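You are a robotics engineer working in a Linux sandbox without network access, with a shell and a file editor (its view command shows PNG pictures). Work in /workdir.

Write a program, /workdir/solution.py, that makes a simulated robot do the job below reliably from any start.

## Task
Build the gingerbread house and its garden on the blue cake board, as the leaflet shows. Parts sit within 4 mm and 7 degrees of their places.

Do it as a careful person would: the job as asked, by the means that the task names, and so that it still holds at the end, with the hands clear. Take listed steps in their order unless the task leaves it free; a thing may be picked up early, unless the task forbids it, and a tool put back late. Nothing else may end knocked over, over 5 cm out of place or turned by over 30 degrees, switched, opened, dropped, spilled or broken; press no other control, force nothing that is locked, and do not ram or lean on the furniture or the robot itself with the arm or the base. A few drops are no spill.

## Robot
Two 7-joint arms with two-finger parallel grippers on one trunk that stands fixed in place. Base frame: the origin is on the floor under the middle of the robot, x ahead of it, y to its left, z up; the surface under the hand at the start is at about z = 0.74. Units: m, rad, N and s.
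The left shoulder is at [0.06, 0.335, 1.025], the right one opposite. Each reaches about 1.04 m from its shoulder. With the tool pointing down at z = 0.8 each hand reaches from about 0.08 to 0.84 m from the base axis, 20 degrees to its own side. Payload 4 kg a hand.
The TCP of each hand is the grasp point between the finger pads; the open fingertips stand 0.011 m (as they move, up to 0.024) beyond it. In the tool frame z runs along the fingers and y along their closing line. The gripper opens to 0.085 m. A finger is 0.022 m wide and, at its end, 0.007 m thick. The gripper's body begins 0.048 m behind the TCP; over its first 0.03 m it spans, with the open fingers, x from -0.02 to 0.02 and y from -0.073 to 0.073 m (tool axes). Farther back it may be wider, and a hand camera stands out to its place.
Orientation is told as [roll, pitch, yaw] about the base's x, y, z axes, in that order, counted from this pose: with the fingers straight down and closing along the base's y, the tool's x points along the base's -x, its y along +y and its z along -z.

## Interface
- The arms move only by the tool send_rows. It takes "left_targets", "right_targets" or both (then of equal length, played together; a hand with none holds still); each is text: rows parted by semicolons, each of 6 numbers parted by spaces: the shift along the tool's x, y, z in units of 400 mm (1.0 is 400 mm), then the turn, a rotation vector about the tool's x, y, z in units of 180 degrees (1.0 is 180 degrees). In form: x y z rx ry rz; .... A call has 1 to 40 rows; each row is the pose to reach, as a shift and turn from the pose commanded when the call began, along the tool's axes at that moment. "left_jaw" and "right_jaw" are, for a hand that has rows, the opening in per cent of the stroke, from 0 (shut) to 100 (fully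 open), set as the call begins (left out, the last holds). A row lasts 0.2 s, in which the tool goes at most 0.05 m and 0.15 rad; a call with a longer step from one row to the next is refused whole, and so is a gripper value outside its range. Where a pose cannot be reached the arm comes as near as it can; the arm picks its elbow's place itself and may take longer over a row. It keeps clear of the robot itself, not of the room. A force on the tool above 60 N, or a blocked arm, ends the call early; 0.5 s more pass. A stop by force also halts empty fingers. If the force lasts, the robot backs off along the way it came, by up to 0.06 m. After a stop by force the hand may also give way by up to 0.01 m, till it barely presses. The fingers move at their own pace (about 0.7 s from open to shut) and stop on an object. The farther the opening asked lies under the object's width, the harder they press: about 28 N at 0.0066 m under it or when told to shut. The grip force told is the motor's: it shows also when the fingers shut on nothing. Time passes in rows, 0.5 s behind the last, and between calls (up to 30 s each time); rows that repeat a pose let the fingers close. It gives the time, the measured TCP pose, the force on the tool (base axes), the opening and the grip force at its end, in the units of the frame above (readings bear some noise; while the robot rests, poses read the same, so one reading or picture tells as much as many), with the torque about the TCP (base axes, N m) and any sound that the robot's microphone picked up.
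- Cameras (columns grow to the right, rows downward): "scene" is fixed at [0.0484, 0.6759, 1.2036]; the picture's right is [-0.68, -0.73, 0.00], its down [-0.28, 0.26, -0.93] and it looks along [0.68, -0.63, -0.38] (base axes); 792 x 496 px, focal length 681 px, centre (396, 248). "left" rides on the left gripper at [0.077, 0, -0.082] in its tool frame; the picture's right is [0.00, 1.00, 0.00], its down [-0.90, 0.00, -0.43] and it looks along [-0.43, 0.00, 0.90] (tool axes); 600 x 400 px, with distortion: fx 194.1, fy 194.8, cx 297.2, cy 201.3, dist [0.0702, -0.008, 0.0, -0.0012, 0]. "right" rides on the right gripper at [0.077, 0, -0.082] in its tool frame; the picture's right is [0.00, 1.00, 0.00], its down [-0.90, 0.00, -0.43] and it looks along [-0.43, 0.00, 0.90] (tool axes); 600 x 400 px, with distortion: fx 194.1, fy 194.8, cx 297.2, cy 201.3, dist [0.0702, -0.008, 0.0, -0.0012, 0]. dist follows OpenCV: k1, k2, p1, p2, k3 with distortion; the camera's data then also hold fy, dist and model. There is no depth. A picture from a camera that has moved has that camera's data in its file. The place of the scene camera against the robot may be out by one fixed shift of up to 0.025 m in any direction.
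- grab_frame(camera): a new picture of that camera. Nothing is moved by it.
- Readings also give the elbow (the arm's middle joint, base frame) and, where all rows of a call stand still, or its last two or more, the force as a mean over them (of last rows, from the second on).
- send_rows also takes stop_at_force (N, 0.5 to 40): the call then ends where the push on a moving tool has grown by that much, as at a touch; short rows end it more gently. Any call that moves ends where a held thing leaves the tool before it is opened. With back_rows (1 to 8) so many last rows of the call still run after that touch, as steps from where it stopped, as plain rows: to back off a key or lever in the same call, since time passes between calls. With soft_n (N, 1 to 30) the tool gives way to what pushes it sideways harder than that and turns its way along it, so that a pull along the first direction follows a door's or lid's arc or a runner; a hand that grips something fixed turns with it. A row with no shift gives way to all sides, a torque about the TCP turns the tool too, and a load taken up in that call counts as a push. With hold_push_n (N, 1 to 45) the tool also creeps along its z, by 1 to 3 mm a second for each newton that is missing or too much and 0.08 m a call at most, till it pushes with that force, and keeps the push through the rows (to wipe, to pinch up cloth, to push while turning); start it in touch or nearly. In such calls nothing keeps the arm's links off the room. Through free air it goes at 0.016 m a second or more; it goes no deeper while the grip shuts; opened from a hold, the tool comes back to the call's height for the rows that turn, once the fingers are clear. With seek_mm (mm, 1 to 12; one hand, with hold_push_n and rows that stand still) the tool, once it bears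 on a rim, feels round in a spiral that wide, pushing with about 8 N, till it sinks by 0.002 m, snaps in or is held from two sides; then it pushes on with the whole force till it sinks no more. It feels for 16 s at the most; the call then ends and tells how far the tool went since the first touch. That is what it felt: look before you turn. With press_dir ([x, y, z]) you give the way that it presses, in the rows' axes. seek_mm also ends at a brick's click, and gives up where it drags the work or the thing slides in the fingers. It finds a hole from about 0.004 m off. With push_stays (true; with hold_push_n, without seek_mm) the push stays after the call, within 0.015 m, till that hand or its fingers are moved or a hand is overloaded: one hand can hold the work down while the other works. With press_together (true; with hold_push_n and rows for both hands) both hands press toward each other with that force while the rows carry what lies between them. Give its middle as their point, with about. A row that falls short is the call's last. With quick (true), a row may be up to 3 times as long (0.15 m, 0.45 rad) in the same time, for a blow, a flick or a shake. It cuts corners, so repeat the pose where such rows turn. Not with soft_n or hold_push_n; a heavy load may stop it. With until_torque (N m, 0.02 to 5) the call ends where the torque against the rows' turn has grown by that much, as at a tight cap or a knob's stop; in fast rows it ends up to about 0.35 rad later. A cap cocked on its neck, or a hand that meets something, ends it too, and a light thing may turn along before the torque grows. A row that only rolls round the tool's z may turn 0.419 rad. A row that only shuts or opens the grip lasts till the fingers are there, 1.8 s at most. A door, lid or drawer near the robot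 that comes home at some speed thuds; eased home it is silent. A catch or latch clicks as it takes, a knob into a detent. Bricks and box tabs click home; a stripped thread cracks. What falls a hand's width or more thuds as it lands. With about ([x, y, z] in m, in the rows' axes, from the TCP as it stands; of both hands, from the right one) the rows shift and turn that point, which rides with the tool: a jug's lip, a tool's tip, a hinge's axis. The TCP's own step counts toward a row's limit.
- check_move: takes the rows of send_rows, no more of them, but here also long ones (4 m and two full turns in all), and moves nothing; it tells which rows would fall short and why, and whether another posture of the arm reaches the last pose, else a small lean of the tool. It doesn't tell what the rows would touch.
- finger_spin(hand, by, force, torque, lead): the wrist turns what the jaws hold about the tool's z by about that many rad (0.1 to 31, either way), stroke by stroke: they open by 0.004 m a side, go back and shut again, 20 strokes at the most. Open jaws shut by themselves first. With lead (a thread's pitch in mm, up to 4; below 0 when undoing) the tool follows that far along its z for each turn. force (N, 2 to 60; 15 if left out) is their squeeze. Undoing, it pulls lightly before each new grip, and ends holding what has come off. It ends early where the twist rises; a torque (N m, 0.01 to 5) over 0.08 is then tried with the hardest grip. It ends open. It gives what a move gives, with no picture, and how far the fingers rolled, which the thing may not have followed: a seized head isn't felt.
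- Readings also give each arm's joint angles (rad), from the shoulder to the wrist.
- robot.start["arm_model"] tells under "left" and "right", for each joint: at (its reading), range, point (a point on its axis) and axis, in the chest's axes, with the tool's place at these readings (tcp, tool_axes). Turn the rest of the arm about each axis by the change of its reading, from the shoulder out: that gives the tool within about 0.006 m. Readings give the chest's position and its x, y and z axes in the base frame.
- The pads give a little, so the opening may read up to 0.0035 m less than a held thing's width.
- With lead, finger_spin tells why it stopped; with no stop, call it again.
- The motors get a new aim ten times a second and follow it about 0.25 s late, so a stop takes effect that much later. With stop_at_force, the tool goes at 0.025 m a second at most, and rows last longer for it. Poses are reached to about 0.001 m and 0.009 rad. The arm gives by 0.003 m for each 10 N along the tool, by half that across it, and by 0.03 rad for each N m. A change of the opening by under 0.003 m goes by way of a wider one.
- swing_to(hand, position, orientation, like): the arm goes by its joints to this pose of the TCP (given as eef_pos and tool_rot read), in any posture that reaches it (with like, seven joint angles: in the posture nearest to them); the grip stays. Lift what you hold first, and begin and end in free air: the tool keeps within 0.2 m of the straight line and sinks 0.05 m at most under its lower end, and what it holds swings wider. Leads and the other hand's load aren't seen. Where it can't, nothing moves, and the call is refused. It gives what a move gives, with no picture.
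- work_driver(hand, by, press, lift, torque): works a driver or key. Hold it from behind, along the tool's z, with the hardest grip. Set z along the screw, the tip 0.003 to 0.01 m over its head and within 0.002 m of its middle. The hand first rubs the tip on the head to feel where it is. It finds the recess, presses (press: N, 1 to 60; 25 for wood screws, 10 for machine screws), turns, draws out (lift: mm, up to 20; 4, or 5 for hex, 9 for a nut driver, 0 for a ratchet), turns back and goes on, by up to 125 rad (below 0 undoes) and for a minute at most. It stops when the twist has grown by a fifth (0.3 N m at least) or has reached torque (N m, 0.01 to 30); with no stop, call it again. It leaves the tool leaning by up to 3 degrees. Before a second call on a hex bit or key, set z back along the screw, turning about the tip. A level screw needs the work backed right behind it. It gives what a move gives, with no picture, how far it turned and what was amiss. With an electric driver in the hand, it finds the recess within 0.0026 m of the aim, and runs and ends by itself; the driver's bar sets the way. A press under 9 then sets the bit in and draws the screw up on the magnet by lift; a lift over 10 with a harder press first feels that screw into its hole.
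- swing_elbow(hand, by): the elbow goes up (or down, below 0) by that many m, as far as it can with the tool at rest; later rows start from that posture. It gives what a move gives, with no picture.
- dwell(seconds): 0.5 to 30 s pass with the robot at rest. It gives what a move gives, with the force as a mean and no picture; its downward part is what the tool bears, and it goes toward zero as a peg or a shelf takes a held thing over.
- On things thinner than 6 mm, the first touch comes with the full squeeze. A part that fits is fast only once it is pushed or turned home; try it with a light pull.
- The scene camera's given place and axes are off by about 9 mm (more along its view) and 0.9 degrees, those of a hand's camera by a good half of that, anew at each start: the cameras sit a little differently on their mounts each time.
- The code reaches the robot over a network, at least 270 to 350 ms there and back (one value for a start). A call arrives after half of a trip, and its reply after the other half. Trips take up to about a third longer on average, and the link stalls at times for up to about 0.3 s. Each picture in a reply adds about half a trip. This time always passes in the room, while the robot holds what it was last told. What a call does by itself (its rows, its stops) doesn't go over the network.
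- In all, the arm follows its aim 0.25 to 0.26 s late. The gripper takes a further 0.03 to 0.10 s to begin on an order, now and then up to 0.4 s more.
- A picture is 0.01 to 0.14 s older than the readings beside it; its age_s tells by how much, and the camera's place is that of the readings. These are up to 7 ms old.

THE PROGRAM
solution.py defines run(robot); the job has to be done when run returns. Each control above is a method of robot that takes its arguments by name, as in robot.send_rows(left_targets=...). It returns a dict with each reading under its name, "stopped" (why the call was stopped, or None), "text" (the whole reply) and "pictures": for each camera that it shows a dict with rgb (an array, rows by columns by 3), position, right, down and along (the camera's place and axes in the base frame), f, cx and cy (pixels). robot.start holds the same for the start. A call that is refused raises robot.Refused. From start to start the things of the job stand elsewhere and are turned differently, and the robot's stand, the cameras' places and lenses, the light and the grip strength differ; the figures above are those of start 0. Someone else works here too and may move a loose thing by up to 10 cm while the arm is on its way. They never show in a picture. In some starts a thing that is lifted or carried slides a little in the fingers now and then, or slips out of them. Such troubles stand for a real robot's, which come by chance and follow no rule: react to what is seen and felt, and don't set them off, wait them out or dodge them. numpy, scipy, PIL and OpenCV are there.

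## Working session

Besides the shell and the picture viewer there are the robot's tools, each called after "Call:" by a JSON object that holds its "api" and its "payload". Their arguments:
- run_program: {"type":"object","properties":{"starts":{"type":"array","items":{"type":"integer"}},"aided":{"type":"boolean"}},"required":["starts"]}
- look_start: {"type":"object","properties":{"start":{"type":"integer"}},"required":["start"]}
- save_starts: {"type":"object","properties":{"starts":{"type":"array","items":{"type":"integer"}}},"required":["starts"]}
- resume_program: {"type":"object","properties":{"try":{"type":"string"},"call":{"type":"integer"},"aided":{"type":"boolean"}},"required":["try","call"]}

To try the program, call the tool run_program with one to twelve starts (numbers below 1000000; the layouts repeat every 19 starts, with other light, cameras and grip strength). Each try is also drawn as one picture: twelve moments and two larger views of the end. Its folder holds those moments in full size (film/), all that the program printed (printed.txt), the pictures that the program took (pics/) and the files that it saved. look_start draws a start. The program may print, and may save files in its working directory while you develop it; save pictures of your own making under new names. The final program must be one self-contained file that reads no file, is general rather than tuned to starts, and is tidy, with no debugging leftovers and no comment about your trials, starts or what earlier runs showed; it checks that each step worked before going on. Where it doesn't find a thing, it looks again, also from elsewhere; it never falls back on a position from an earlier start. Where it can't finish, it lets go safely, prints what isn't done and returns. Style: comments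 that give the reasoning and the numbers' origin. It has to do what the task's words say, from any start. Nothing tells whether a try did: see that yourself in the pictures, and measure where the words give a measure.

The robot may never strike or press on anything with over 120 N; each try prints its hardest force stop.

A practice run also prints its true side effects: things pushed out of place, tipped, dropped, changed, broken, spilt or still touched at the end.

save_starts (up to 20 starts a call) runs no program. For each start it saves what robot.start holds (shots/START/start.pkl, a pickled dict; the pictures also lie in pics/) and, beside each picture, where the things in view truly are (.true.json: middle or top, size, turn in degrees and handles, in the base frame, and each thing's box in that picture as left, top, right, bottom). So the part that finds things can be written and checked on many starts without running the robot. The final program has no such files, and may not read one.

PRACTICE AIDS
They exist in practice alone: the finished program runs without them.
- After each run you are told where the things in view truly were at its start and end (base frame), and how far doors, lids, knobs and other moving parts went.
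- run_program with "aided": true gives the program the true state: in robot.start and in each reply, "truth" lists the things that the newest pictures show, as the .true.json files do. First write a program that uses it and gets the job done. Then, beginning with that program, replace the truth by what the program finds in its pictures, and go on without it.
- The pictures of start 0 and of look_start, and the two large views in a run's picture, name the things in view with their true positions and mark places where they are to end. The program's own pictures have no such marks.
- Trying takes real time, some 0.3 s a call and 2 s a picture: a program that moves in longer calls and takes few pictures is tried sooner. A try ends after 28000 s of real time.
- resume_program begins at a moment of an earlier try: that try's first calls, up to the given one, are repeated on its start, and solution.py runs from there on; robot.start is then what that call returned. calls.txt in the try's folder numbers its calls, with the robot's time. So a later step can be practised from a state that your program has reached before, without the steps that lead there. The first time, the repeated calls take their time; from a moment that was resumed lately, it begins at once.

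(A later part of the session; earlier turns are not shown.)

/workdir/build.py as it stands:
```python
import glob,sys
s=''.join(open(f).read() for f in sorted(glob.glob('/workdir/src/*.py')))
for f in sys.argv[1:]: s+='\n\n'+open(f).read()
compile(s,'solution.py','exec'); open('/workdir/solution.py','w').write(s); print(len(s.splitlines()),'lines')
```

View /workdir/tmp/o.png

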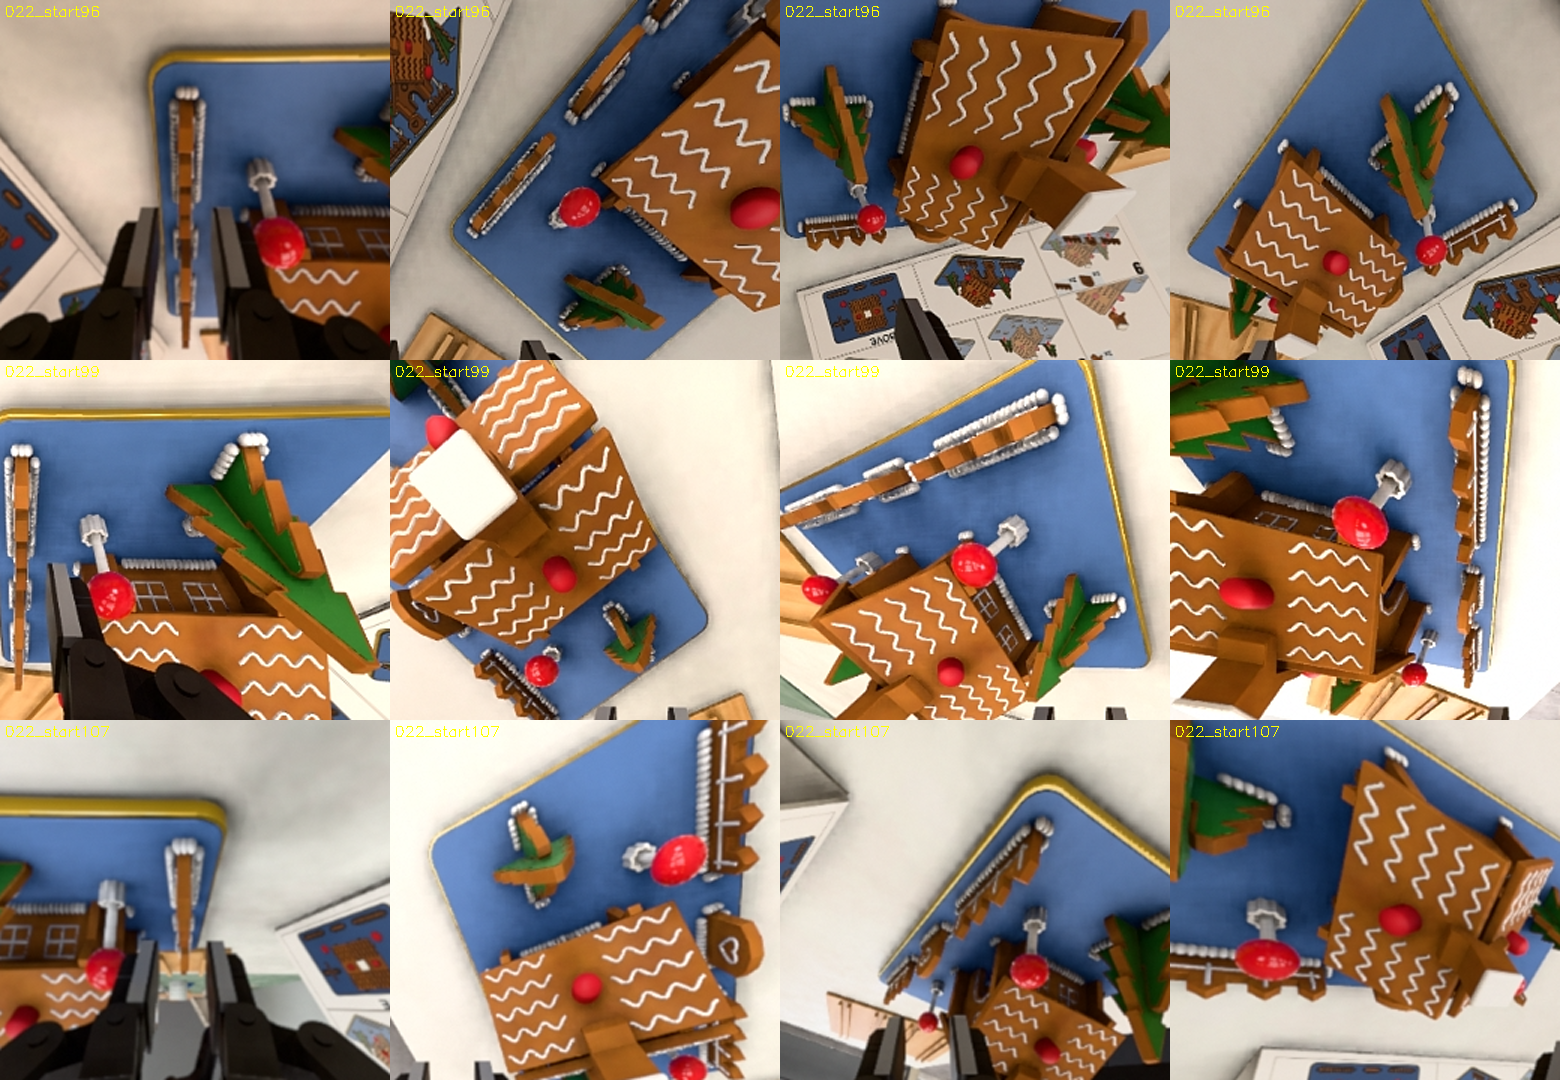

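```bash
cd /workdir; rm -rf tmp/src_run022; cp -r src tmp/src_run022; python build.py; cat src/00_head.py src/10_geometry.py src/20_shapes.py
```

```text
2356 lines
"""Builds the gingerbread house and its garden on the blue cake board.

The program keeps a model of every thing on the table and fits these models to the hand cameras'
pictures. For each step of the leaflet it plans a grasp that serves both at the part and at its
place (or a handover where none does), measures the held part against the board with both
cameras, lowers it by touch, and looks whether it sits before and after letting go.

Lengths are in mm and poses are 4 x 4 matrices; only the class Arm speaks the robot's units.
"""
import itertools
from contextlib import suppress
from functools import cached_property, lru_cache

import cv2
import numpy as np
from numpy.linalg import inv, norm
from scipy import ndimage
from scipy.spatial.transform import Rotation

RANDOM = np.random.default_rng(0)
X, Y, Z = np.eye(3)


class Trouble(Exception):
    """A step did not work out. The message says what was seen or felt; the point, if any, where things have changed."""

    def __init__(self, message, point=None):
        super().__init__(message)
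        self.point = point


# ------------------------------------------------------------------------------------ geometry

def unit(v):
    return v / np.maximum(norm(v, axis=-1, keepdims=True), 1e-9)


def dot(a, b):
    return np.einsum('...i,...i->...', a, b)


def pose(axes=np.eye(3), place=(0, 0, 0)):
    """A pose, or a stack of poses where the axes or the places are stacked."""
    result = np.zeros(np.broadcast_shapes(np.shape(axes)[:-2], np.shape(place)[:-1]) + (4, 4))
    result[..., :3, :3], result[..., :3, 3], result[..., 3, 3] = axes, place, 1
    return result


def shift(by):
    return pose(place=by)


def turn(vector):
    """The pose that turns about the origin by a rotation vector."""
    return pose(Rotation.from_rotvec(vector).as_matrix())


def spin(degrees, axis=Z):
    return turn(np.multiply.outer(np.radians(degrees), axis))


def frame(z, x, place=(0, 0, 0)):
    """The pose with this z axis and its x axis as near to x as can be."""
    z = unit(np.asarray(z, float))
    y = unit(np.cross(z, x))
    return pose(np.stack(np.broadcast_arrays(np.cross(y, z), y, z), -1), place)


def carried(by, points):
    """Points (n, 3) moved by a pose, or by each pose of a stack."""
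    return points @ np.swapaxes(by[..., :3, :3], -1, -2) + by[..., None, :3, 3]


def twist(step):
    """A pose as six numbers: its shift and its rotation vector."""
    return np.concatenate([step[..., :3, 3], Rotation.from_matrix(step[..., :3, :3]).as_rotvec()], -1)


def untwist(numbers):
    return shift(numbers[..., :3]) @ turn(numbers[..., 3:])


def ramp(value, zero, one):
    """Rises evenly from 0 to 1 between the two values."""
    return np.clip((value - zero) / (one - zero), 0, 1)


def spread(low, high, step):
    """The middles of equal cells, about a step wide, from low to high."""
    count = max(1, round(abs(high - low) / step))
    return low + (high - low) * (np.arange(count) + .5) / count


def along(line, step):
    """Points about a step apart on a polyline: places, directions and the length each stands for."""
    line = np.asarray(line, float)
    rows = []
    for a, b in zip(line, line[1:]):
        parts = spread(0, 1, step / norm(b - a))
        rows += [(a + t * (b - a), unit(b - a), norm(b - a) / len(parts)) for t in parts]
    return [np.array(column) for column in zip(*rows)]


def arc(centre, radius, first=0, last=360, count=13):
    angles = np.radians(np.linspace(first, last, count))
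    return [tuple(p) for p in centre + radius * np.c_[np.cos(angles), np.sin(angles)]]


def mirrored(half):
    """The whole of a symmetric line, from its right half."""
    return list(half) + [(-x, z) for x, z in half[::-1] if x]


def directions(count):
    """Unit vectors spread evenly over the sphere (a golden-angle spiral)."""
    z, angle = spread(-1, 1, 2 / count), 2.399963 * np.arange(count)
    return np.c_[np.sqrt(1 - z * z) * np.cos(angle), np.sqrt(1 - z * z) * np.sin(angle), z]


def table_of(rows, *names):
    """Stacks groups of rows into named columns; a group gives an array or one value per column."""
    columns = [[np.broadcast_to(value, (len(group[0]),) + ((3,) if name.endswith('3') else ()))
                for name, value in zip(names, group)] for group in rows]
    return {name.rstrip('3'): np.concatenate([group[k] for group in columns])
            for k, name in enumerate(names)}


# -------------------------------------------------------------------------------------- shapes

# What a surface looks like. ICING is a thin bright line; PLAIN is never looked for.
BISCUIT, GREEN, RED, BLUE, WOOD, WHITE, ICING, PLAIN = range(8)
SHARP, ROUND, LINE = range(3)
NONE = np.zeros(3)


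class Prism:
    """An outline (anticlockwise, in the two other axes) drawn out along an axis."""

    def __init__(self, outline, axis, low, high, face=PLAIN, side=None):
        self.outline, self.axis, self.ends = np.array(outline, float), axis, (low, high)
        self.face, self.side = face, face if side is None else side
        self.box = np.array([self.lift(self.outline.min(0), low), self.lift(self.outline.max(0), high)])

    def lift(self, flat, level=0.):
        return np.insert(np.asarray(flat, float), self.axis, level, axis=-1)

    def flat_distance(self, flat):
        """Distance of points in the outline's plane from the outline, below 0 inside."""
        edge = np.roll(self.outline, -1, 0) - self.outline
        away = flat[..., None, :] - self.outline
        foot = np.clip(dot(away, edge) / dot(edge, edge), 0, 1)
        distance = norm(away - foot[..., None] * edge, axis=-1).min(-1)
        crosses = (away[..., 1] < 0) != (away[..., 1] < edge[:, 1])
        left = (edge[:, 0] * away[..., 1] - edge[:, 1] * away[..., 0]) * edge[:, 1] > 0
        return np.where((crosses & left).sum(-1) % 2, -distance, distance)

    def distance(self, grid):
        flat = np.stack(np.meshgrid(*[g for k, g in enumerate(grid) if k != self.axis], indexing='ij'), -1)
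        across = np.expand_dims(self.flat_distance(flat), self.axis)
        level = np.ix_(*grid)[self.axis]
        beyond = np.maximum(self.ends[0] - level, level - self.ends[1])
        return np.where((across > 0) & (beyond > 0), np.hypot(across, beyond), np.maximum(across, beyond))

    def rim(self, step):
        flat, tangent, length = along([*self.outline, self.outline[0]], step)
        return flat, self.lift(tangent), self.lift(tangent[:, ::-1] * (1, -1)), length

    def patches(self, step):
        low, high = self.outline.min(0), self.outline.max(0)
        grid = np.array(list(itertools.product(*[spread(a, b, step) for a, b in zip(low, high)])))
        inner = grid[self.flat_distance(grid) < 0]
        for level, sign in zip(self.ends, (-1, 1)):
            yield self.lift(inner, level), self.lift((0, 0), sign), np.prod(high - low) / len(grid), self.face
        flat, _, outward, length = self.rim(step)
        levels = spread(*self.ends, step)
        for level in levels:
            yield self.lift(flat, level), outward, length * np.ptp(self.ends) / len(levels), self.side

    def corners(self, step):
        flat = np.vstack([self.outline, self.rim(step)[0]])
        return np.vstack([self.lift(flat, level) for level in self.ends])

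    def edges(self, step):
        flat, tangent, outward, _ = self.rim(step)
        for level, sign in zip(self.ends, (-1, 1)):
            at, normal = self.lift(flat, level), self.lift((0, 0), sign)
            if self.face == GREEN:      # the green coat ends 1.3 mm inside the biscuit's edge
                yield at - 1.3 * outward, tangent, normal, outward, 0, SHARP, GREEN, PLAIN
            yield at, tangent, normal, outward, 0, SHARP, PLAIN if self.face == GREEN else self.face, self.side
        after = unit(np.roll(self.outline, -1, 0) - self.outline)[:, ::-1] * (1, -1)
        before = np.roll(after, 1, 0)
        convex = before[:, 0] * after[:, 1] > before[:, 1] * after[:, 0]
        for level in spread(*self.ends, step):
            yield (self.lift(self.outline[convex], level), self.lift((0, 0), 1), self.lift(before[convex]),
                   self.lift(after[convex]), 0, SHARP, self.side, self.side)


def block(x, y, z, look=PLAIN):
    return Prism([(x[0], y[0]), (x[1], y[0]), (x[1], y[1]), (x[0], y[1])], 2, *z, look)


def peg(x, y, radius, z, look=PLAIN):
    return Prism(arc((x, y), radius)[:-1], 2, *z, look)


class Rod:
    """All within a radius of a line piece; with both ends alike it is a ball."""

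    def __init__(self, a, b, radius, look=PLAIN):
        self.a, self.b, self.radius, self.face = np.array(a, float), np.array(b, float), radius, look
        self.way, self.length = unit(self.b - self.a), norm(self.b - self.a)
        self.box = np.array([np.minimum(a, b) - radius, np.maximum(a, b) + radius])

    def distance(self, grid):
        away = np.stack(np.meshgrid(*grid, indexing='ij'), -1) - self.a
        return norm(away - np.clip(away @ self.way, 0, self.length)[..., None] * self.way, axis=-1) - self.radius

    def patches(self, step):
        count = max(12, round(4 * np.pi * (self.radius / step) ** 2))
        out = directions(count)
        centres = np.where((out @ self.way > 0)[:, None], self.b, self.a)
        yield centres + self.radius * out, out, 4 * np.pi * self.radius ** 2 / count, self.face
        if self.length:
            angles = spread(0, 360, min(60, np.degrees(step / self.radius)))
            out = (frame(self.way, self.way[::-1] + (1, 2, 3)) @ spin(angles))[:, :3, 0]
            for centre, _, length in zip(*along([self.a, self.b], step)):
                yield centre + self.radius * out, out, length * 2 * np.pi * self.radius / len(out), self.face

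    def corners(self, step):
        return np.vstack([group[0] for group in self.patches(step)])

    def edges(self, step):
        """A round thing's outline lies a radius beside its axis, square to the line of sight."""
        ways = directions(round(2 * np.pi * self.radius / step) + 2)
        for end, outward in ((self.a, -self.way), (self.b, self.way)):
            yield np.tile(end, (len(ways), 1)), ways, outward, NONE, self.radius, ROUND, self.face, self.face
        for side in (-1, 1) if self.length else ():
            centres = along([self.a, self.b], step)[0]
            yield centres, side * self.way, NONE, NONE, self.radius, ROUND, self.face, self.face


class Shape:
    """Solids and icing lines, with what is needed to see, avoid and grasp them."""

    def __init__(self, name, solids, icing=(), alike=(np.eye(4),), step=3, cell=1, far=15):
        self.name, self.solids, self.icing, self.alike = name, solids, icing, np.array(alike)
        self.step, self.cell, self.far = step, cell, far    # of edge points; of the distance grid; how far that reaches
        boxes = np.array([solid.box for solid in solids])
        self.box = np.array([boxes[:, 0].min(0), boxes[:, 1].max(0)])
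        self.middle, self.radius = self.box.mean(0), norm(self.box[1] - self.box[0]) / 2
        self.keys = self.corners = np.array(list(itertools.product(*self.box.T)))   # a pose's error is told at the keys

    @cached_property
    def field(self):
        grid = [np.arange(low - self.far, high + self.far + self.cell, self.cell) for low, high in self.box.T]
        field = np.full([len(g) for g in grid], self.far, np.float16)
        for solid in self.solids:
            near = tuple(slice(*np.searchsorted(g, (low - self.far, high + self.far)))
                         for g, (low, high) in zip(grid, solid.box.T))
            field[near] = np.minimum(field[near], solid.distance([g[n] for g, n in zip(grid, near)]))
        return field

    def distance(self, points):
        """Distance of points (in the shape's frame) from its surface, below 0 inside."""
        index = ((points - self.box[0] + self.far) / self.cell + .5).astype(int)
        return self.field.take(np.ravel_multi_index(np.moveaxis(index, -1, 0), self.field.shape, 'clip')).astype(float)

    def blocks(self, eye, points):
        """Which lines from the eye to the points pass through the shape."""
        rays = points - eye + 1e-9
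        lengths = norm(rays, axis=1)
        near, far = (self.box[0] - eye) / rays, (self.box[1] - eye) / rays
        enter = np.maximum(np.minimum(near, far).max(1), 40 / lengths)      # from outside the camera's case
        leave = np.minimum(np.maximum(near, far).min(1), 1 - 1.5 / lengths)
        counts = np.maximum(np.ceil((leave - enter) * lengths / (2 * self.cell)), 0).astype(int)
        ray = np.repeat(np.arange(len(points)), counts)
        share = (np.arange(len(ray)) - (np.cumsum(counts) - counts)[ray] + .5) / counts[ray]
        tried = eye + rays[ray] * (enter[ray] + share * (leave - enter)[ray])[:, None]
        return np.bincount(ray[self.distance(tried) < -.6 * self.cell], minlength=len(points)) > 0

    def lines(self, step):
        """Icing on the first solid's faces: places, tangents, normals and lengths."""
        plate = self.solids[0]
        for line, sides in self.icing:
            flat, tangent, length = along(line, step)
            for sign in sides:
                yield plate.lift(flat, plate.ends[sign > 0] + sign * .5), plate.lift(tangent), sign * Y, length

    @cached_property
    def edges(self):
        rows = [group for solid in self.solids if solid.face != PLAIN for group in solid.edges(self.step)]
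        rows += [(at, tangent, normal, NONE, 0, LINE, ICING, ICING) for at, tangent, normal, _ in self.lines(self.step)]
        return table_of(rows, 'at3', 'tangent3', 'first3', 'second3', 'radius', 'kind', 'look', 'other')

    @lru_cache(None)
    def patches(self, step, icing=True):
        """Bits of the outer surface, with their normals, areas and looks."""
        rows = [group for solid in self.solids for group in solid.patches(step)]
        # Icing counts as 4 mm wide, twice what it is, since it tells the plates apart.
        rows += [(at, normal, 4 * length, ICING) for at, _, normal, length in self.lines(step) if icing]
        found = table_of(rows, 'at3', 'normal3', 'area', 'look')
        outer = self.distance(found['at'] + 1.5 * self.cell * found['normal']) > .3
        return {name: column[outer] for name, column in found.items()}

    @lru_cache(None)
    def sample(self, count):
        """So many patches that have a look, each standing for the same area: places, normals, looks, that area."""
        patches = self.patches(self.step)
        area = np.cumsum(patches['area'] * (patches['look'] != PLAIN))
        taken = np.searchsorted(area, (np.arange(count) + RANDOM.random(count)) / count * area[-1])
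        at, normal = (patches[name][taken].astype(np.float32) for name in ('at', 'normal'))
        return at, normal, patches['look'][taken], area[-1] / count

    @cached_property
    def skin(self):
        """Points on the surface, too close together for a 7 mm plate to pass between them."""
        return np.vstack([self.patches(6)['at']] + [s.corners(6) for s in self.solids if isinstance(s, Prism)])

    def apart(self, a, b):
        """How far two poses of the shape differ, at the worst point; poses that look alike count as one."""
        return norm(carried(a @ self.alike, self.keys) - carried(b, self.keys), axis=-1).max(-1).min()


# The kit, measured in calibrated close pictures. A plate is 7 mm thick along its y, its foot's
# middle is the origin and z is up. Slots are 9 mm wide.

def plate(name, half, icing=(), face=BISCUIT):
    lines = [(line, (-1, 1)) for line in icing]
    return Shape(name, [Prism(mirrored(half), 1, -3.5, 3.5, face, BISCUIT)], lines, spin([0, 180]))


def gable(name, doorway, icing):
    half = doorway + [(31.5, 2), (31.5, 28), (40.5, 28), (40.5, 2), (42.5, 0), (52, 0), (52, 29), (63, 43.8),
                      (58.6, 48), (54.3, 43.7), (0, 98)]
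    return plate(name, half, icing + [mirrored([(28.5, 60), (0, 88.5)])])


def picket(x):
    return [(x + 6.7, 20.5), (x + 6.7, 28), (x, 36), (x - 6.7, 28), (x - 6.7, 20.5)]


def zigzag(x, side):
    return [(x + 3 * (-1) ** k, side * (16 + 7 * k)) for k in range(7)]


WALL = plate('wall', [(60, 0), (60, 56), (48.5, 56), (46.5, 54), (46.5, 28), (37.5, 28), (37.5, 54), (35.5, 56)],
             [[(s * x, 15.5), (s * x, 37.5)] for s in (-1, 1) for x in (7, 17, 27)]
             + [[(s * 7, z), (s * 27, z)] for s in (-1, 1) for z in (15.5, 26.5, 37.5)])
DOOR = gable('door gable', [(0, 40), (8.5, 36), (12, 28), (12, 0), (29.5, 0)],
             [mirrored([(16.3, 1), (16.3, 28), (11.5, 39), (0, 43.5)]), arc((0, 62), 8.3)])
WINDOW = gable('window gable', [(29.5, 0)], [arc((0, 39.5), 14), [(-14, 39.5), (14, 39.5)], [(0, 25.5), (0, 53.5)]])
TIERS = [(28, 0), (28, 3), (17, 25), (23.5, 25), (12.5, 46), (18.5, 46)]
FORKED = plate('forked tree half', TIERS + [(10, 64), (6.5, 64), (4.5, 62), (4.5, 32)], face=GREEN)
POINTED = plate('pointed tree half', [(4.5, 32), (4.5, 2), (6.5, 0)] + TIERS + [(8.5, 67), (13, 67), (0, 94)],
                face=GREEN)
FENCE = plate('fence', [(40, 0)] + picket(33.3)[1:] + picket(11.1),
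              [[(-37, 13.7), (37, 13.7)]] + [[(x, 9.5), (x, 29)] for x in (-33.3, -11.1, 11.1, 33.3)])
GATE = plate('gate', [(20, 0), (20, 34), (11, 41.5), (0, 45)])
ROOF = Shape('roof panel', [Prism(mirrored([(37.5, -62), (37.5, 62)]), 1, -3.5, 3.5, BISCUIT),
                            Rod((0, 4.5, 0), (0, 12.5, 0), 8, RED)],
             [(zigzag(x, side), (1,)) for x in range(-30, 31, 15) for side in (-1, 1)], spin([0, 180], Y))
SADDLE = mirrored([(0, 15), (15, 0), (18.5, 0), (19, 7.5), (11, 16), (11, 42)])
CHIMNEY = Shape('chimney', [Prism(SADDLE, 1, -12, 12, BISCUIT), block((-12, 12), (-13, 13), (42, 46), WHITE)],
                alike=spin([0, 180]))
LOLLIPOP = Shape('lollipop', [Rod((0, 0, 52), (0, 0, 52), 11.6, RED), Rod((0, 0, 3), (0, 0, 42), 3, WHITE)],
                 alike=spin(np.arange(0, 360, 15)), step=2)
LOLLIPOP.keys = np.array([(0, 0, 0), (0, 0, 52.)])
BALL = Shape('ball', LOLLIPOP.solids[:1], step=2)
PARTS = [WALL, DOOR, WINDOW, ROOF, CHIMNEY, FORKED, POINTED, LOLLIPOP, GATE, FENCE]


def cake_board():
    """The board: origin in the middle of its top, x along its length, the fence on the side of -y."""
    outline = sum((arc((133.2 * i, 83.3 * j), 14, a, a + 90, 4)
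                   for i, j, a in ((1, 1, 0), (-1, 1, 90), (-1, -1, 180), (1, -1, 270))), [])
    solids = [Prism(outline, 2, -12, 0, BLUE, PLAIN)]

    def channel(x, y, way, spans, stop):
        """Two rows of icing beads 6.8 mm to either side of a plate's place, and a stop at each end."""
        middle, across = np.array((x, y, 3.9)), np.cross(Z, way)
        for side in (-1, 1):
            for span in spans:
                solids.append(Rod(*(middle + side * 6.8 * across + np.outer(span, way)), 2.5, WHITE))
            solids.append(Rod(*(middle + side * stop * way + np.outer((-3, 3), across)), 2.5, WHITE))

    channel(0, -80, X, [(-16, 16)], 23.3)
    for side in (-1, 1):
        channel(36 * side, 25, Y, [(-30, 30)], 63.3)
        channel(90 * side, -80, X, [(-36, 36)], 43.3)
        channel(108 * side, 30, X, [(-26.2, -12), (12, 26.2)], 31.3)
        solids.append(peg(80 * side, -35, 7.7, (0, 13.2), WHITE))
    return Shape('cake board', solids, step=6)


BOARD = cake_board()
# For a first fit: only the edges of the blue that no row of beads runs beside.
BARE_BOARD = Shape('cake board', BOARD.solids[:1], step=6)
BARE_BOARD.edges = {name: column[BARE_BOARD.edges['at'][:, 1] > -60] for name, column in BARE_BOARD.edges.items()}


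def rails(x, y):
    """The two strips of wood between which plates stand in a rack."""
    return [block(x, sorted((y + 4.3 * side, y + 9.3 * side)), (0, 8)) for side in (-1, 1)]


# The two racks, with the origin on their tops, and where the kit's standing parts come in them.
RACK = Shape('rack', [block((-177.5, 72.5), (-29.5, 229.5), (-8, 0), WOOD)]
             + [strip for y in (0, 65, 130, 195) for strip in rails((-174, 70), y)], step=8)
TRAY = Shape('tray', [block((-36.5, 213.5), (-34.5, 273.5), (-8, 0), WOOD)]
             + rails((-32, 32), 0) + rails((-33, 211), 70)
             + [block((-33, 211), (y - 4, y + 4), (0, 10)) for y in (168, 241)]
             + [peg(x, 0, 9, (0, 18)) for x in (120, 180)], step=8)
PACKED = {RACK: [(shape, shift((x, 65 * row, 0)))
                 for x, column in ((0, (WALL, WALL, DOOR, WINDOW)), (-135, (FORKED, FORKED, POINTED, POINTED)))
                 for row, shape in enumerate(column)],
          TRAY: [(GATE, shift((0, 0, 0))), (FENCE, shift((26, 70, 0))), (FENCE, shift((150, 70, 0)))]}
BASES = [BOARD, BARE_BOARD, RACK, TRAY]

# The leaflet's steps, with each part's place on the board; within a step the order is free. The places
# follow from the beads and the parts' sizes: a roof panel lies on the gables' slopes, against their hooks.
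STEPS = [[(WALL, shift((36 * side, 25, 0)) @ spin(90)) for side in (-1, 1)],
         [(DOOR, shift((0, -17, 0))), (WINDOW, shift((0, 67, 0)))],
         [(ROOF, shift((30.3 * side, 25, 72.7)) @ spin(45 * side, Y) @ spin(90, X)) for side in (-1, 1)],
         [(CHIMNEY, shift((0, 25, 92.9)))],
         [(FORKED, shift((108 * side, 30, 0))) for side in (-1, 1)],
         [(POINTED, shift((108 * side, 30, 0)) @ spin(90)) for side in (-1, 1)],
         [(LOLLIPOP, shift((80 * side, -35, 0))) for side in (-1, 1)],
         [(GATE, shift((0, -80, 0)))] + [(FENCE, shift((90 * side, -80, 0))) for side in (-1, 1)]]

# The hand behind its fingers, in the tool frame: its body, the wrist and the cameras.
PALM = Shape('hand', [block((-20, 20), (-36, 36), (-95, -52)), peg(0, 0, 40, (-150, -92)), peg(0, 0, 47, (-350, -150)),
                      block((-58, -30), (-20, 20), (-120, -78)), block((35, 87), (-45, 45), (-162, -138)),
                      Prism([(30, -130), (82, -124), (100, -90), (70, -80), (58, -106), (30, -112)], 1, -22, 22)])


def gripper(width):
    """The hand in the tool frame at about this opening."""
    return linkage(4 * max(round(width / 4), 0))


@lru_cache(None)
def linkage(width):
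    """Each finger hangs on a four-bar linkage with 57.5 mm links."""
    a = width / 2
    tip = fingertip(width)
    elbow = np.array([57 + 5 * a / 42.5, -65 - 24 * a / 42.5])
    links = [(8, -78), (31, -92), elbow + (3, -7), elbow + (8, 0), (a + 32, tip - 48), (a + 16, tip - 38),
             (a + 3, tip - 38), (a + 1, tip - 46)]
    profiles = [([(a, tip - 38), (a + 7.5, tip - 38), (a + 7.5, tip), (a, tip)], 11),
                ([(a + 7.5, tip - 38), (a + 16, tip - 38), (a + 13, tip - 7), (a + 7.5, tip - 5)], 8), (links, 20)]
    solids = [Prism((np.array(outline) * (side, 1))[::side], 0, -half, half)
              for outline, half in profiles for side in (-1, 1)]
    hand = Shape('hand', solids + PALM.solids, cell=2, far=30)
    hand.skin = hand.skin[(hand.skin[:, 2] > -100) | (np.arange(len(hand.skin)) % 3 == 0)]      # the wrist is smooth
    return hand


def fingertip(width):
    """How far the fingers reach beyond the TCP: 11 mm when open, 24 mm when shut."""
    return np.sqrt(57.5 ** 2 - (width / 2 - 5.7) ** 2) - 33.1
```

```bash
cd /workdir; cat src/50_arm.py
```

```text
# ---------------------------------------------------------------------------------------- arms

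UPPER, FORE, WRIST = 420.8, 314.3, 309.5    # shoulder to elbow to wrist to TCP, from the arm model
REACH = 724                                 # farthest wrist, 11 mm short of the straight arm
AHEAD = 85                                  # the elbow stays so far ahead of the shoulder, which else might turn over
MARGINS = np.array([12, 24, 30])            # wanted on the way: to things, to the other hand, between the links
SCATTER = .55                               # each move ends so far from the commanded place, at random
DOWN = np.diag([-1., 1., -1.])              # the tool's axes at roll, pitch and yaw 0
USUAL = np.array([-.3, .35, 0, 1.5, 0, 1.3, .8])    # about the joint angles of either arm at home


def gap(shape, poses, things, table=-np.inf, every=1):
    """For each pose, the shape's least distance from the table and the things (pairs of shape and pose)."""
    skin = shape.skin[::every].astype(np.float32)
    points = np.ascontiguousarray(carried(poses.astype(np.float32), skin).reshape(-1, 3).T)
    least = np.minimum(30, points[2] - table)
    corners = carried(np.reshape([at for _, at in things], (-1, 4, 4)),
                      np.reshape([other.corners for other, _ in things], (-1, 8, 3))).astype(np.float32)
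    far = np.array([other.far for other, _ in things], np.float32)[:, None]
    lows, highs = corners.min(1) - far, corners.max(1) + far
    for k in np.flatnonzero(((lows < points.max(1, initial=-1e4)) & (highs > points.min(1, initial=1e4))).all(1)):
        near = np.flatnonzero(((points > lows[k, :, None]) & (points < highs[k, :, None])).all(0))
        if len(near):
            other, at = things[k]
            least[near] = np.minimum(least[near], other.distance((points[:, near].T - at[:3, 3]) @ at[:3, :3]))
    return least.reshape(len(poses), len(skin)).min(1).astype(float)


def sweep(a, b, step, swing, rounds=0):
    """Poses in a straight line from a (left out) to b: the tool leans the shortest way and rolls about its z."""
    across = np.cross(a[:3, 2], b[:3, 2])
    lean = unit(across) * np.arctan2(norm(across), a[:3, 2] @ b[:3, 2])
    rest = inv(turn(lean) @ a) @ b
    roll = np.arctan2(rest[1, 0], rest[0, 0]) + 2 * np.pi * rounds
    way = b[:3, 3] - a[:3, 3]
    count = int(max(norm(way) / step, (norm(lean) + abs(roll)) / swing)) + 1
    shares = np.linspace(0, 1, count + 1)[1:, None]
    return shift(a[:3, 3] + shares * way) @ turn(shares * lean) @ pose(a[:3, :3]) @ turn(shares * roll * Z)


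class Arm:
    """One arm with its gripper and camera, and what it holds."""

    def __init__(self, robot, name):
        self.robot, self.name, self.side = robot, name, 1 if name == 'left' else -1
        self.shoulder = 1000 * np.array(robot.start['chest position']) + (60, 335 * self.side, 0)
        self.lens, self.whites = robot.start['pictures'][name], []
        self.mount = Body(None, MOUNT, spreads((6, 6, 9), .012))
        self.held, self.other, self.bias = None, None, NONE
        self.slack, self.unsure = NONE, SCATTER ** 2    # from the tool to the commanded place, and its variance
        self.read(robot.start)

    def read(self, reply):
        axes = Rotation.from_euler('xyz', reply[self.name + '_tool_rot']).as_matrix() @ DOWN
        self.tool = pose(axes, 1000 * np.array(reply[self.name + '_eef_pos']) + self.bias)
        self.width = 1000 * reply[self.name + '_width']
        self.joints = np.array(reply[self.name + '_joint angles'])
        self.elbow = 1000 * np.array(reply[self.name + '_elbow'])

    def picture(self):
        shot = self.robot.grab_frame(camera=self.name)['pictures'][self.name]
        tool = pose(np.c_[shot['right'], shot['down'], shot['along']], 1000 * np.array(shot['position'])) @ inv(MOUNT)
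        # The camera's pose is told more finely than the tool's, whose reading is up to 1 mm beside it.
        self.bias, self.tool = self.bias + tool[:3, 3] - self.tool[:3, 3], tool
        self.whites.append(white_of(shot['rgb']))
        return self.view(tool, shot['rgb'])

    def view(self, tool, rgb=None):
        arms = self, self.other
        return View(self, dict(zip(arms, (tool, self.other.tool))), {arm: arm.width for arm in arms}, rgb)

    # What the arm can reach. All plans are made for the posture with the elbow at its highest.

    def bones(self, tools):
        """Elbow and wrist for tool poses."""
        wrist = tools[..., :3, 3] - WRIST * tools[..., :3, 2]
        line, length = unit(wrist - self.shoulder), norm(wrist - self.shoulder, axis=-1, keepdims=True)
        ahead = np.minimum((UPPER ** 2 - FORE ** 2 + length ** 2) / (2 * length), UPPER)
        return self.shoulder + ahead * line + np.sqrt(UPPER ** 2 - ahead ** 2) * unit(Z - line[..., 2:] * line), wrist

    def posture(self, tools):
        """For tool poses: the wrist's distance from the shoulder and the angles of the last three joints.

        The distance counts as infinite near the trunk, near the other upper arm even when that is at home,
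        and where this upper arm stands too nearly upright.
        """
        elbow, wrist = self.bones(tools)
        x, y, z = np.moveaxis(tools[..., :3, :3], -1, 0)
        fore, left = unit(wrist - elbow), unit(np.cross(Z, wrist - self.shoulder))
        hinge = np.cross(z, fore)
        sound = (wrist[..., 0] > 170) & (norm(wrist[..., :2] - (120, -355 * self.side), axis=-1) > 130)
        sound &= dot(elbow - self.shoulder, np.cross(left, Z)) > AHEAD
        return (np.where(sound, norm(wrist - self.shoulder, axis=-1), np.inf),
                self.side * np.arctan2(dot(z, left), dot(z, np.cross(left, fore))),
                np.arccos(np.clip(dot(z, fore), -1, 1)), self.side * np.arctan2(dot(hinge, x), dot(hinge, y)))

    def strain(self, tools):
        """How awkward tool poses are: about 1 near a joint's end or at a lean of 45 degrees, infinite out of reach."""
        length, twirl, bend, roll = self.posture(tools)
        lean = np.arccos(np.clip(-tools[..., 2, 2], -1, 1))
        able = (length > 280) & (length < REACH) & (lean < 1.5)
        able &= (abs(twirl) < 2.4) & (bend > .22) & (bend < 1.92) & (abs(roll) < 2.85)      # short of the joints' ends
        return np.where(able, (lean / .8) ** 2 + .7 * ramp(length, 690, REACH) + ramp(length, 360, 280)
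                        + ramp(bend, .45, .22) + .5 * ramp(abs(roll), 2.5, 2.85), np.inf)

    def spine(self, tools, elbow=None):
        """Middles of balls, 50 mm in radius, that cover the arm: three the upper arm, the last two the hand."""
        highest, wrist = (point[..., None, :] for point in self.bones(tools))
        elbow = highest if elbow is None else np.broadcast_to(elbow, highest.shape)
        return np.concatenate([elbow + np.linspace(.6, .2, 3)[:, None] * (self.shoulder - elbow),
                               elbow + np.linspace(0, .8, 5)[:, None] * (wrist - elbow),
                               carried(tools, np.outer((-WRIST, -250, -190, -120, -50), Z))], -2)

    def spans(self, tools, others=None):
        """From each ball of the other arm, now or at other tool poses, to each of this one; not from hand to hand."""
        other = self.other
        spines = other.spine(other.tool[None], other.elbow) if others is None else other.spine(others)
        spans = self.spine(tools)[:, :, None, None] - spines
        spans[:, -2:, :, -2:] = np.inf
        return spans

    def crossed(self, tools, others=None):
        """At which tool poses, seen from above, the other forearm lies over this one or bars its way home."""
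        spans = self.spans(tools, others)[:, 3:, :, 3:]
        return (np.hypot(spans[..., 0], np.maximum(self.side * spans[..., 1], 0)) < 100).any((1, 2, 3))

    def room(self, tools, things, table, every=1, others=None):
        """For each tool pose, the three distances that MARGINS names; the other tool may be at other poses than now."""
        other = self.other
        apart = norm(self.spans(tools, others), axis=-1).min((1, 2, 3)) - 100
        loads = [other.load(at) for at in ([other.tool] if others is None else others)]
        things, hands = things + [pair for load in loads for pair in load[1:]], [load[0] for load in loads]
        return np.c_[np.min([gap(*pair, things, table, every) for pair in self.load(tools)], 0),
                     np.min([gap(*pair, hands, every=every) for pair in self.load(tools)], 0), apart]

    def load(self, tools):
        """The hand and what it holds, as pairs of shape and pose."""
        return [(gripper(self.width), tools)] + ([(self.held.shape, tools @ self.held.pose)] if self.held else [])

    def route(self, goal, things, table):
        """A free way to the goal as lists of row poses, one for each leg; None if none is found."""
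        start = self.tool
        ends = np.array([start, goal])
        rooms = self.room(ends, things, table)
        if rooms[1].min() < 0:
            return None

        def free(leg, every):
            """Next to a tight start or goal the margins are as small as they are there."""
            away = norm(leg[:, None, :3, 3] - ends[:, :3, 3], axis=-1)
            margins = np.minimum(MARGINS, (rooms - 2 + .15 * np.maximum(away - 20, 0)[..., None]).min(1))
            return np.all(self.room(leg, things, table, every) >= margins)

        def raised(at, level):
            return self.within(shift((level - at[2, 3]) * Z) @ at)

        def corners():
            top = max(start[2, 3], goal[2, 3])
            if not self.held:
                yield start, goal
            for level in top + np.array([0, 40, 90, 160]):
                yield start, raised(start, level), raised(goal, level), goal
            for _ in range(20):
                level = top + RANDOM.uniform(0, 120)
                # From under the other arm the way out is backward and to the arm's own side.
                a, b = (shift(RANDOM.uniform(NONE, (150, 200, 60)) @ (-at[:3, 2], self.side * Y, Z)) @ at
                        for at in ends)
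                yield start, self.within(a), self.within(b), goal
                place = (start + goal)[:3, 3] / 2 + RANDOM.uniform((-150, -150, 0), (100, 150, 150))
                via = raised(frame(-Z + RANDOM.normal(0, .3, 3), RANDOM.normal(size=3), place), max(level, place[2]))
                yield start, raised(start, level), via, raised(goal, level), goal

        # A nearly straight wrist may turn over, so a way with more bend in it is looked for first.
        bends = min(.4, *self.posture(ends)[2] - .05), .17
        for least, stops in ((least, stops) for least in bends for stops in corners()):
            legs, roll = [], self.joints[6]
            for a, b in zip(stops, stops[1:]):
                # The last joint cannot go all the way round, so of the two ways to roll only one is open.
                for rounds in (0, 1, -1):
                    leg = self.within(sweep(a, b, 17, .065, rounds))
                    length, twirl, bend, rolls = self.posture(leg)
                    rolls = np.unwrap(np.r_[roll, rolls])[1:]
                    if abs(rolls[-1]) < np.pi:
                        break
                roll = rolls[-1]
                sound = (length > 265) & (length < np.inf) & (abs(twirl) < 2.7) & (bend > least) & (bend < 1.97)
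                escaping = (norm(leg[:, :3, 3] - start[:3, 3], axis=1) < 30) & (self.strain(start) == np.inf)
                if not np.all(sound | escaping):
                    break
                legs.append(leg)
            else:
                # What is carried may slide down in the fingers, so it passes over things with 15 mm to spare.
                tried = legs + [shift(-15 * Z) @ leg[2:-2] for leg in legs[1:-1] if self.held and len(leg) > 4]
                if all(free(leg, every) for every in (7, 1) for leg in tried):
                    return [leg[(len(leg) - 1) % 2::2] for leg in legs]
        return None

    def within(self, tools):
        """The poses, drawn toward the shoulder where they are out of reach, and away where the elbow falls back."""
        for _ in range(3):
            elbow, wrist = (point - self.shoulder for point in self.bones(tools))
            outward = unit(wrist * (1, 1, 0))
            tools = shift(outward * np.maximum(AHEAD + 4 - dot(elbow, outward), 0)[..., None]
                          - unit(wrist) * np.maximum(norm(wrist, axis=-1, keepdims=True) - REACH - 3, 0)) @ tools
        return tools

    # Moving. Rows count from the commanded pose, which the robot does not tell.

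    @property
    def aim(self):
        return shift(self.slack) @ self.tool

    def rows(self, poses):
        numbers = twist(inv(self.aim) @ np.array(poses)) / np.repeat((400, np.pi), 3)
        return {self.name + '_targets': ';'.join(' '.join(f'{n:.6f}' for n in row) for row in numbers)}

    def send(self, poses, **options):
        """Moves through the poses; returns whether a force stopped it. A Kalman filter tracks the commanded place."""
        way = norm((poses[-1] - self.aim)[:3, 3])
        unsure = self.unsure + (way / 150) ** 2 + .01
        stopped = self.call('send_rows', **self.rows(poses), **options)
        miss = (poses[-1] - self.tool)[:3, 3]
        if not stopped and norm(miss) < 4:
            kept = SCATTER ** 2 / (SCATTER ** 2 + unsure) if way > .01 else 1
            self.slack, self.unsure = kept * miss, kept * unsure
        return stopped

    def call(self, control, **arguments):
        """Runs a control of the robot; returns whether a force stopped it."""
        try:
            reply = getattr(self.robot, control)(**arguments)
        except self.robot.Refused as refusal:
            raise Trouble(f'the {self.name} arm refused a move: {refusal}')
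        self.read(reply)
        self.other.read(reply)
        self.slack, self.unsure = NONE, SCATTER ** 2
        for arm in (self, self.other):
            if arm.held and (arm.width < 3 or 'left the tool' in (reply['stopped'] or '')):
                raise Trouble(f'the {arm.held.shape.name} has slipped in the {arm.name} hand', arm.held.middle())
        return reply['stopped'] is not None

    def lift_elbow(self):
        """Left to itself the elbow wanders aside as the tool rolls; a nearly straight wrist bears little of that."""
        highest, wrist = self.bones(self.tool)
        circle = norm(np.cross(highest - self.shoulder, unit(wrist - self.shoulder)))
        if norm(self.elbow - highest) > min(.35, self.posture(self.tool)[2] / 3) * circle + 10:
            self.call('swing_elbow', hand=self.name, by=np.clip((highest[2] - self.elbow[2]) / 1000, .005, .4))

    def travel(self, legs):
        """Follows a route; returns False where it finds that it cannot go on.

        The straighter the wrist, the fewer rows go at a time. The arm lags and cuts corners, so it lingers at each.
        """
        poses = [self.aim] + [at for leg in legs for at in (*leg, leg[-1])][:-1]
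        poses = np.concatenate([sweep(a, b, 45, .145) for a, b in zip(poses, poses[1:])])
        loads = np.cumsum(1 / np.interp(self.posture(poses)[2], (.35, .65, .8), (2.2, 5, 11)))
        for part in np.split(poses, np.searchsorted(loads, np.linspace(0, loads[-1], int(loads[-1]) + 2)[1:-1])):
            self.lift_elbow()
            if self.robot.check_move(**self.rows(part)).get(self.name + ' hand would fall short', '').startswith('row'):
                return False
            if self.send(part) or norm((self.tool - part[-1])[:3, 3]) > 10:
                raise Trouble(f'the {self.name} arm was held up on its way')
        self.lift_elbow()
        return True

    def wound(self):
        """Whether the shoulder or the wrist has turned over, so that the plans no longer hold."""
        return self.joints[1] < 0 or abs(self.joints[2]) > 1.5 or self.joints[5] < -.1

    def moved(self, joints):
        """For sets of joint angles, how the hand has moved since the start, by the robot's model of the arm."""
        model, result = self.robot.start['arm_model'][self.name], np.eye(4)
        points = 1000 * np.add(model['point'], self.robot.start['chest position'])
        for point, axis, angles in zip(points, model['axis'], (joints - model['at']).T):
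            result = result @ shift(point) @ turn(np.outer(angles, axis)) @ shift(-point)
        return result

    def unbend(self, things, table):
        """Rises and leads the joints toward their usual angles, to turn the wrist back; the elbow may give way."""
        least = np.minimum(self.room(self.tool[None], things, table) - 2, MARGINS)
        poses = sweep(self.aim, self.within(shift(max(1020 - self.tool[2, 3], 0) * Z) @ self.tool), 15, .1)
        for _ in range(10):
            if np.any(self.room(poses, things, table) < least) or self.send(poses):
                return
            if self.joints[5] > .5 and abs(self.joints[4]) < 1:
                return
            way = USUAL - self.joints
            moves = self.moved(self.joints + np.outer(np.linspace(0, .4, 17), way / abs(way).max()))
            poses = moves[1:] @ inv(moves[0]) @ self.aim

    def swing(self, home):
        """Rises to the height of a pose in free air and swings there by the joints, into the usual posture."""
        self.line(self.within(shift(max(home[2, 3] - self.tool[2, 3], 0) * Z) @ self.tool))
        angles = Rotation.from_matrix(home[:3, :3] @ DOWN).as_euler('xyz')
        self.call('swing_to', hand=self.name, position=(home[:3, 3] / 1000).tolist(), orientation=angles.tolist(),
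                  like=USUAL.tolist())

    def line(self, goal, step=15, **options):
        """Goes straight to the goal, so many mm a row; returns whether a force stopped it."""
        poses = sweep(self.aim, goal, step, .1)
        return any(self.send(part, **options) for part in np.array_split(poses, -(-len(poses) // 40)))

    def settle(self, goal):
        """Each further move tells more of the commanded place, and may end nearer the goal."""
        for _ in range(3):
            error = twist(inv(self.tool) @ goal)
            if norm(error[:3]) + 100 * norm(error[3:]) > 1 and self.line(goal, 8):
                raise Trouble(f'the {self.name} hand met something')

    def jaws(self, width):
        if not width or abs(width - self.width) > 1.5:
            self.send([self.aim], **{self.name + '_jaw': min(width / .85, 100)})
```

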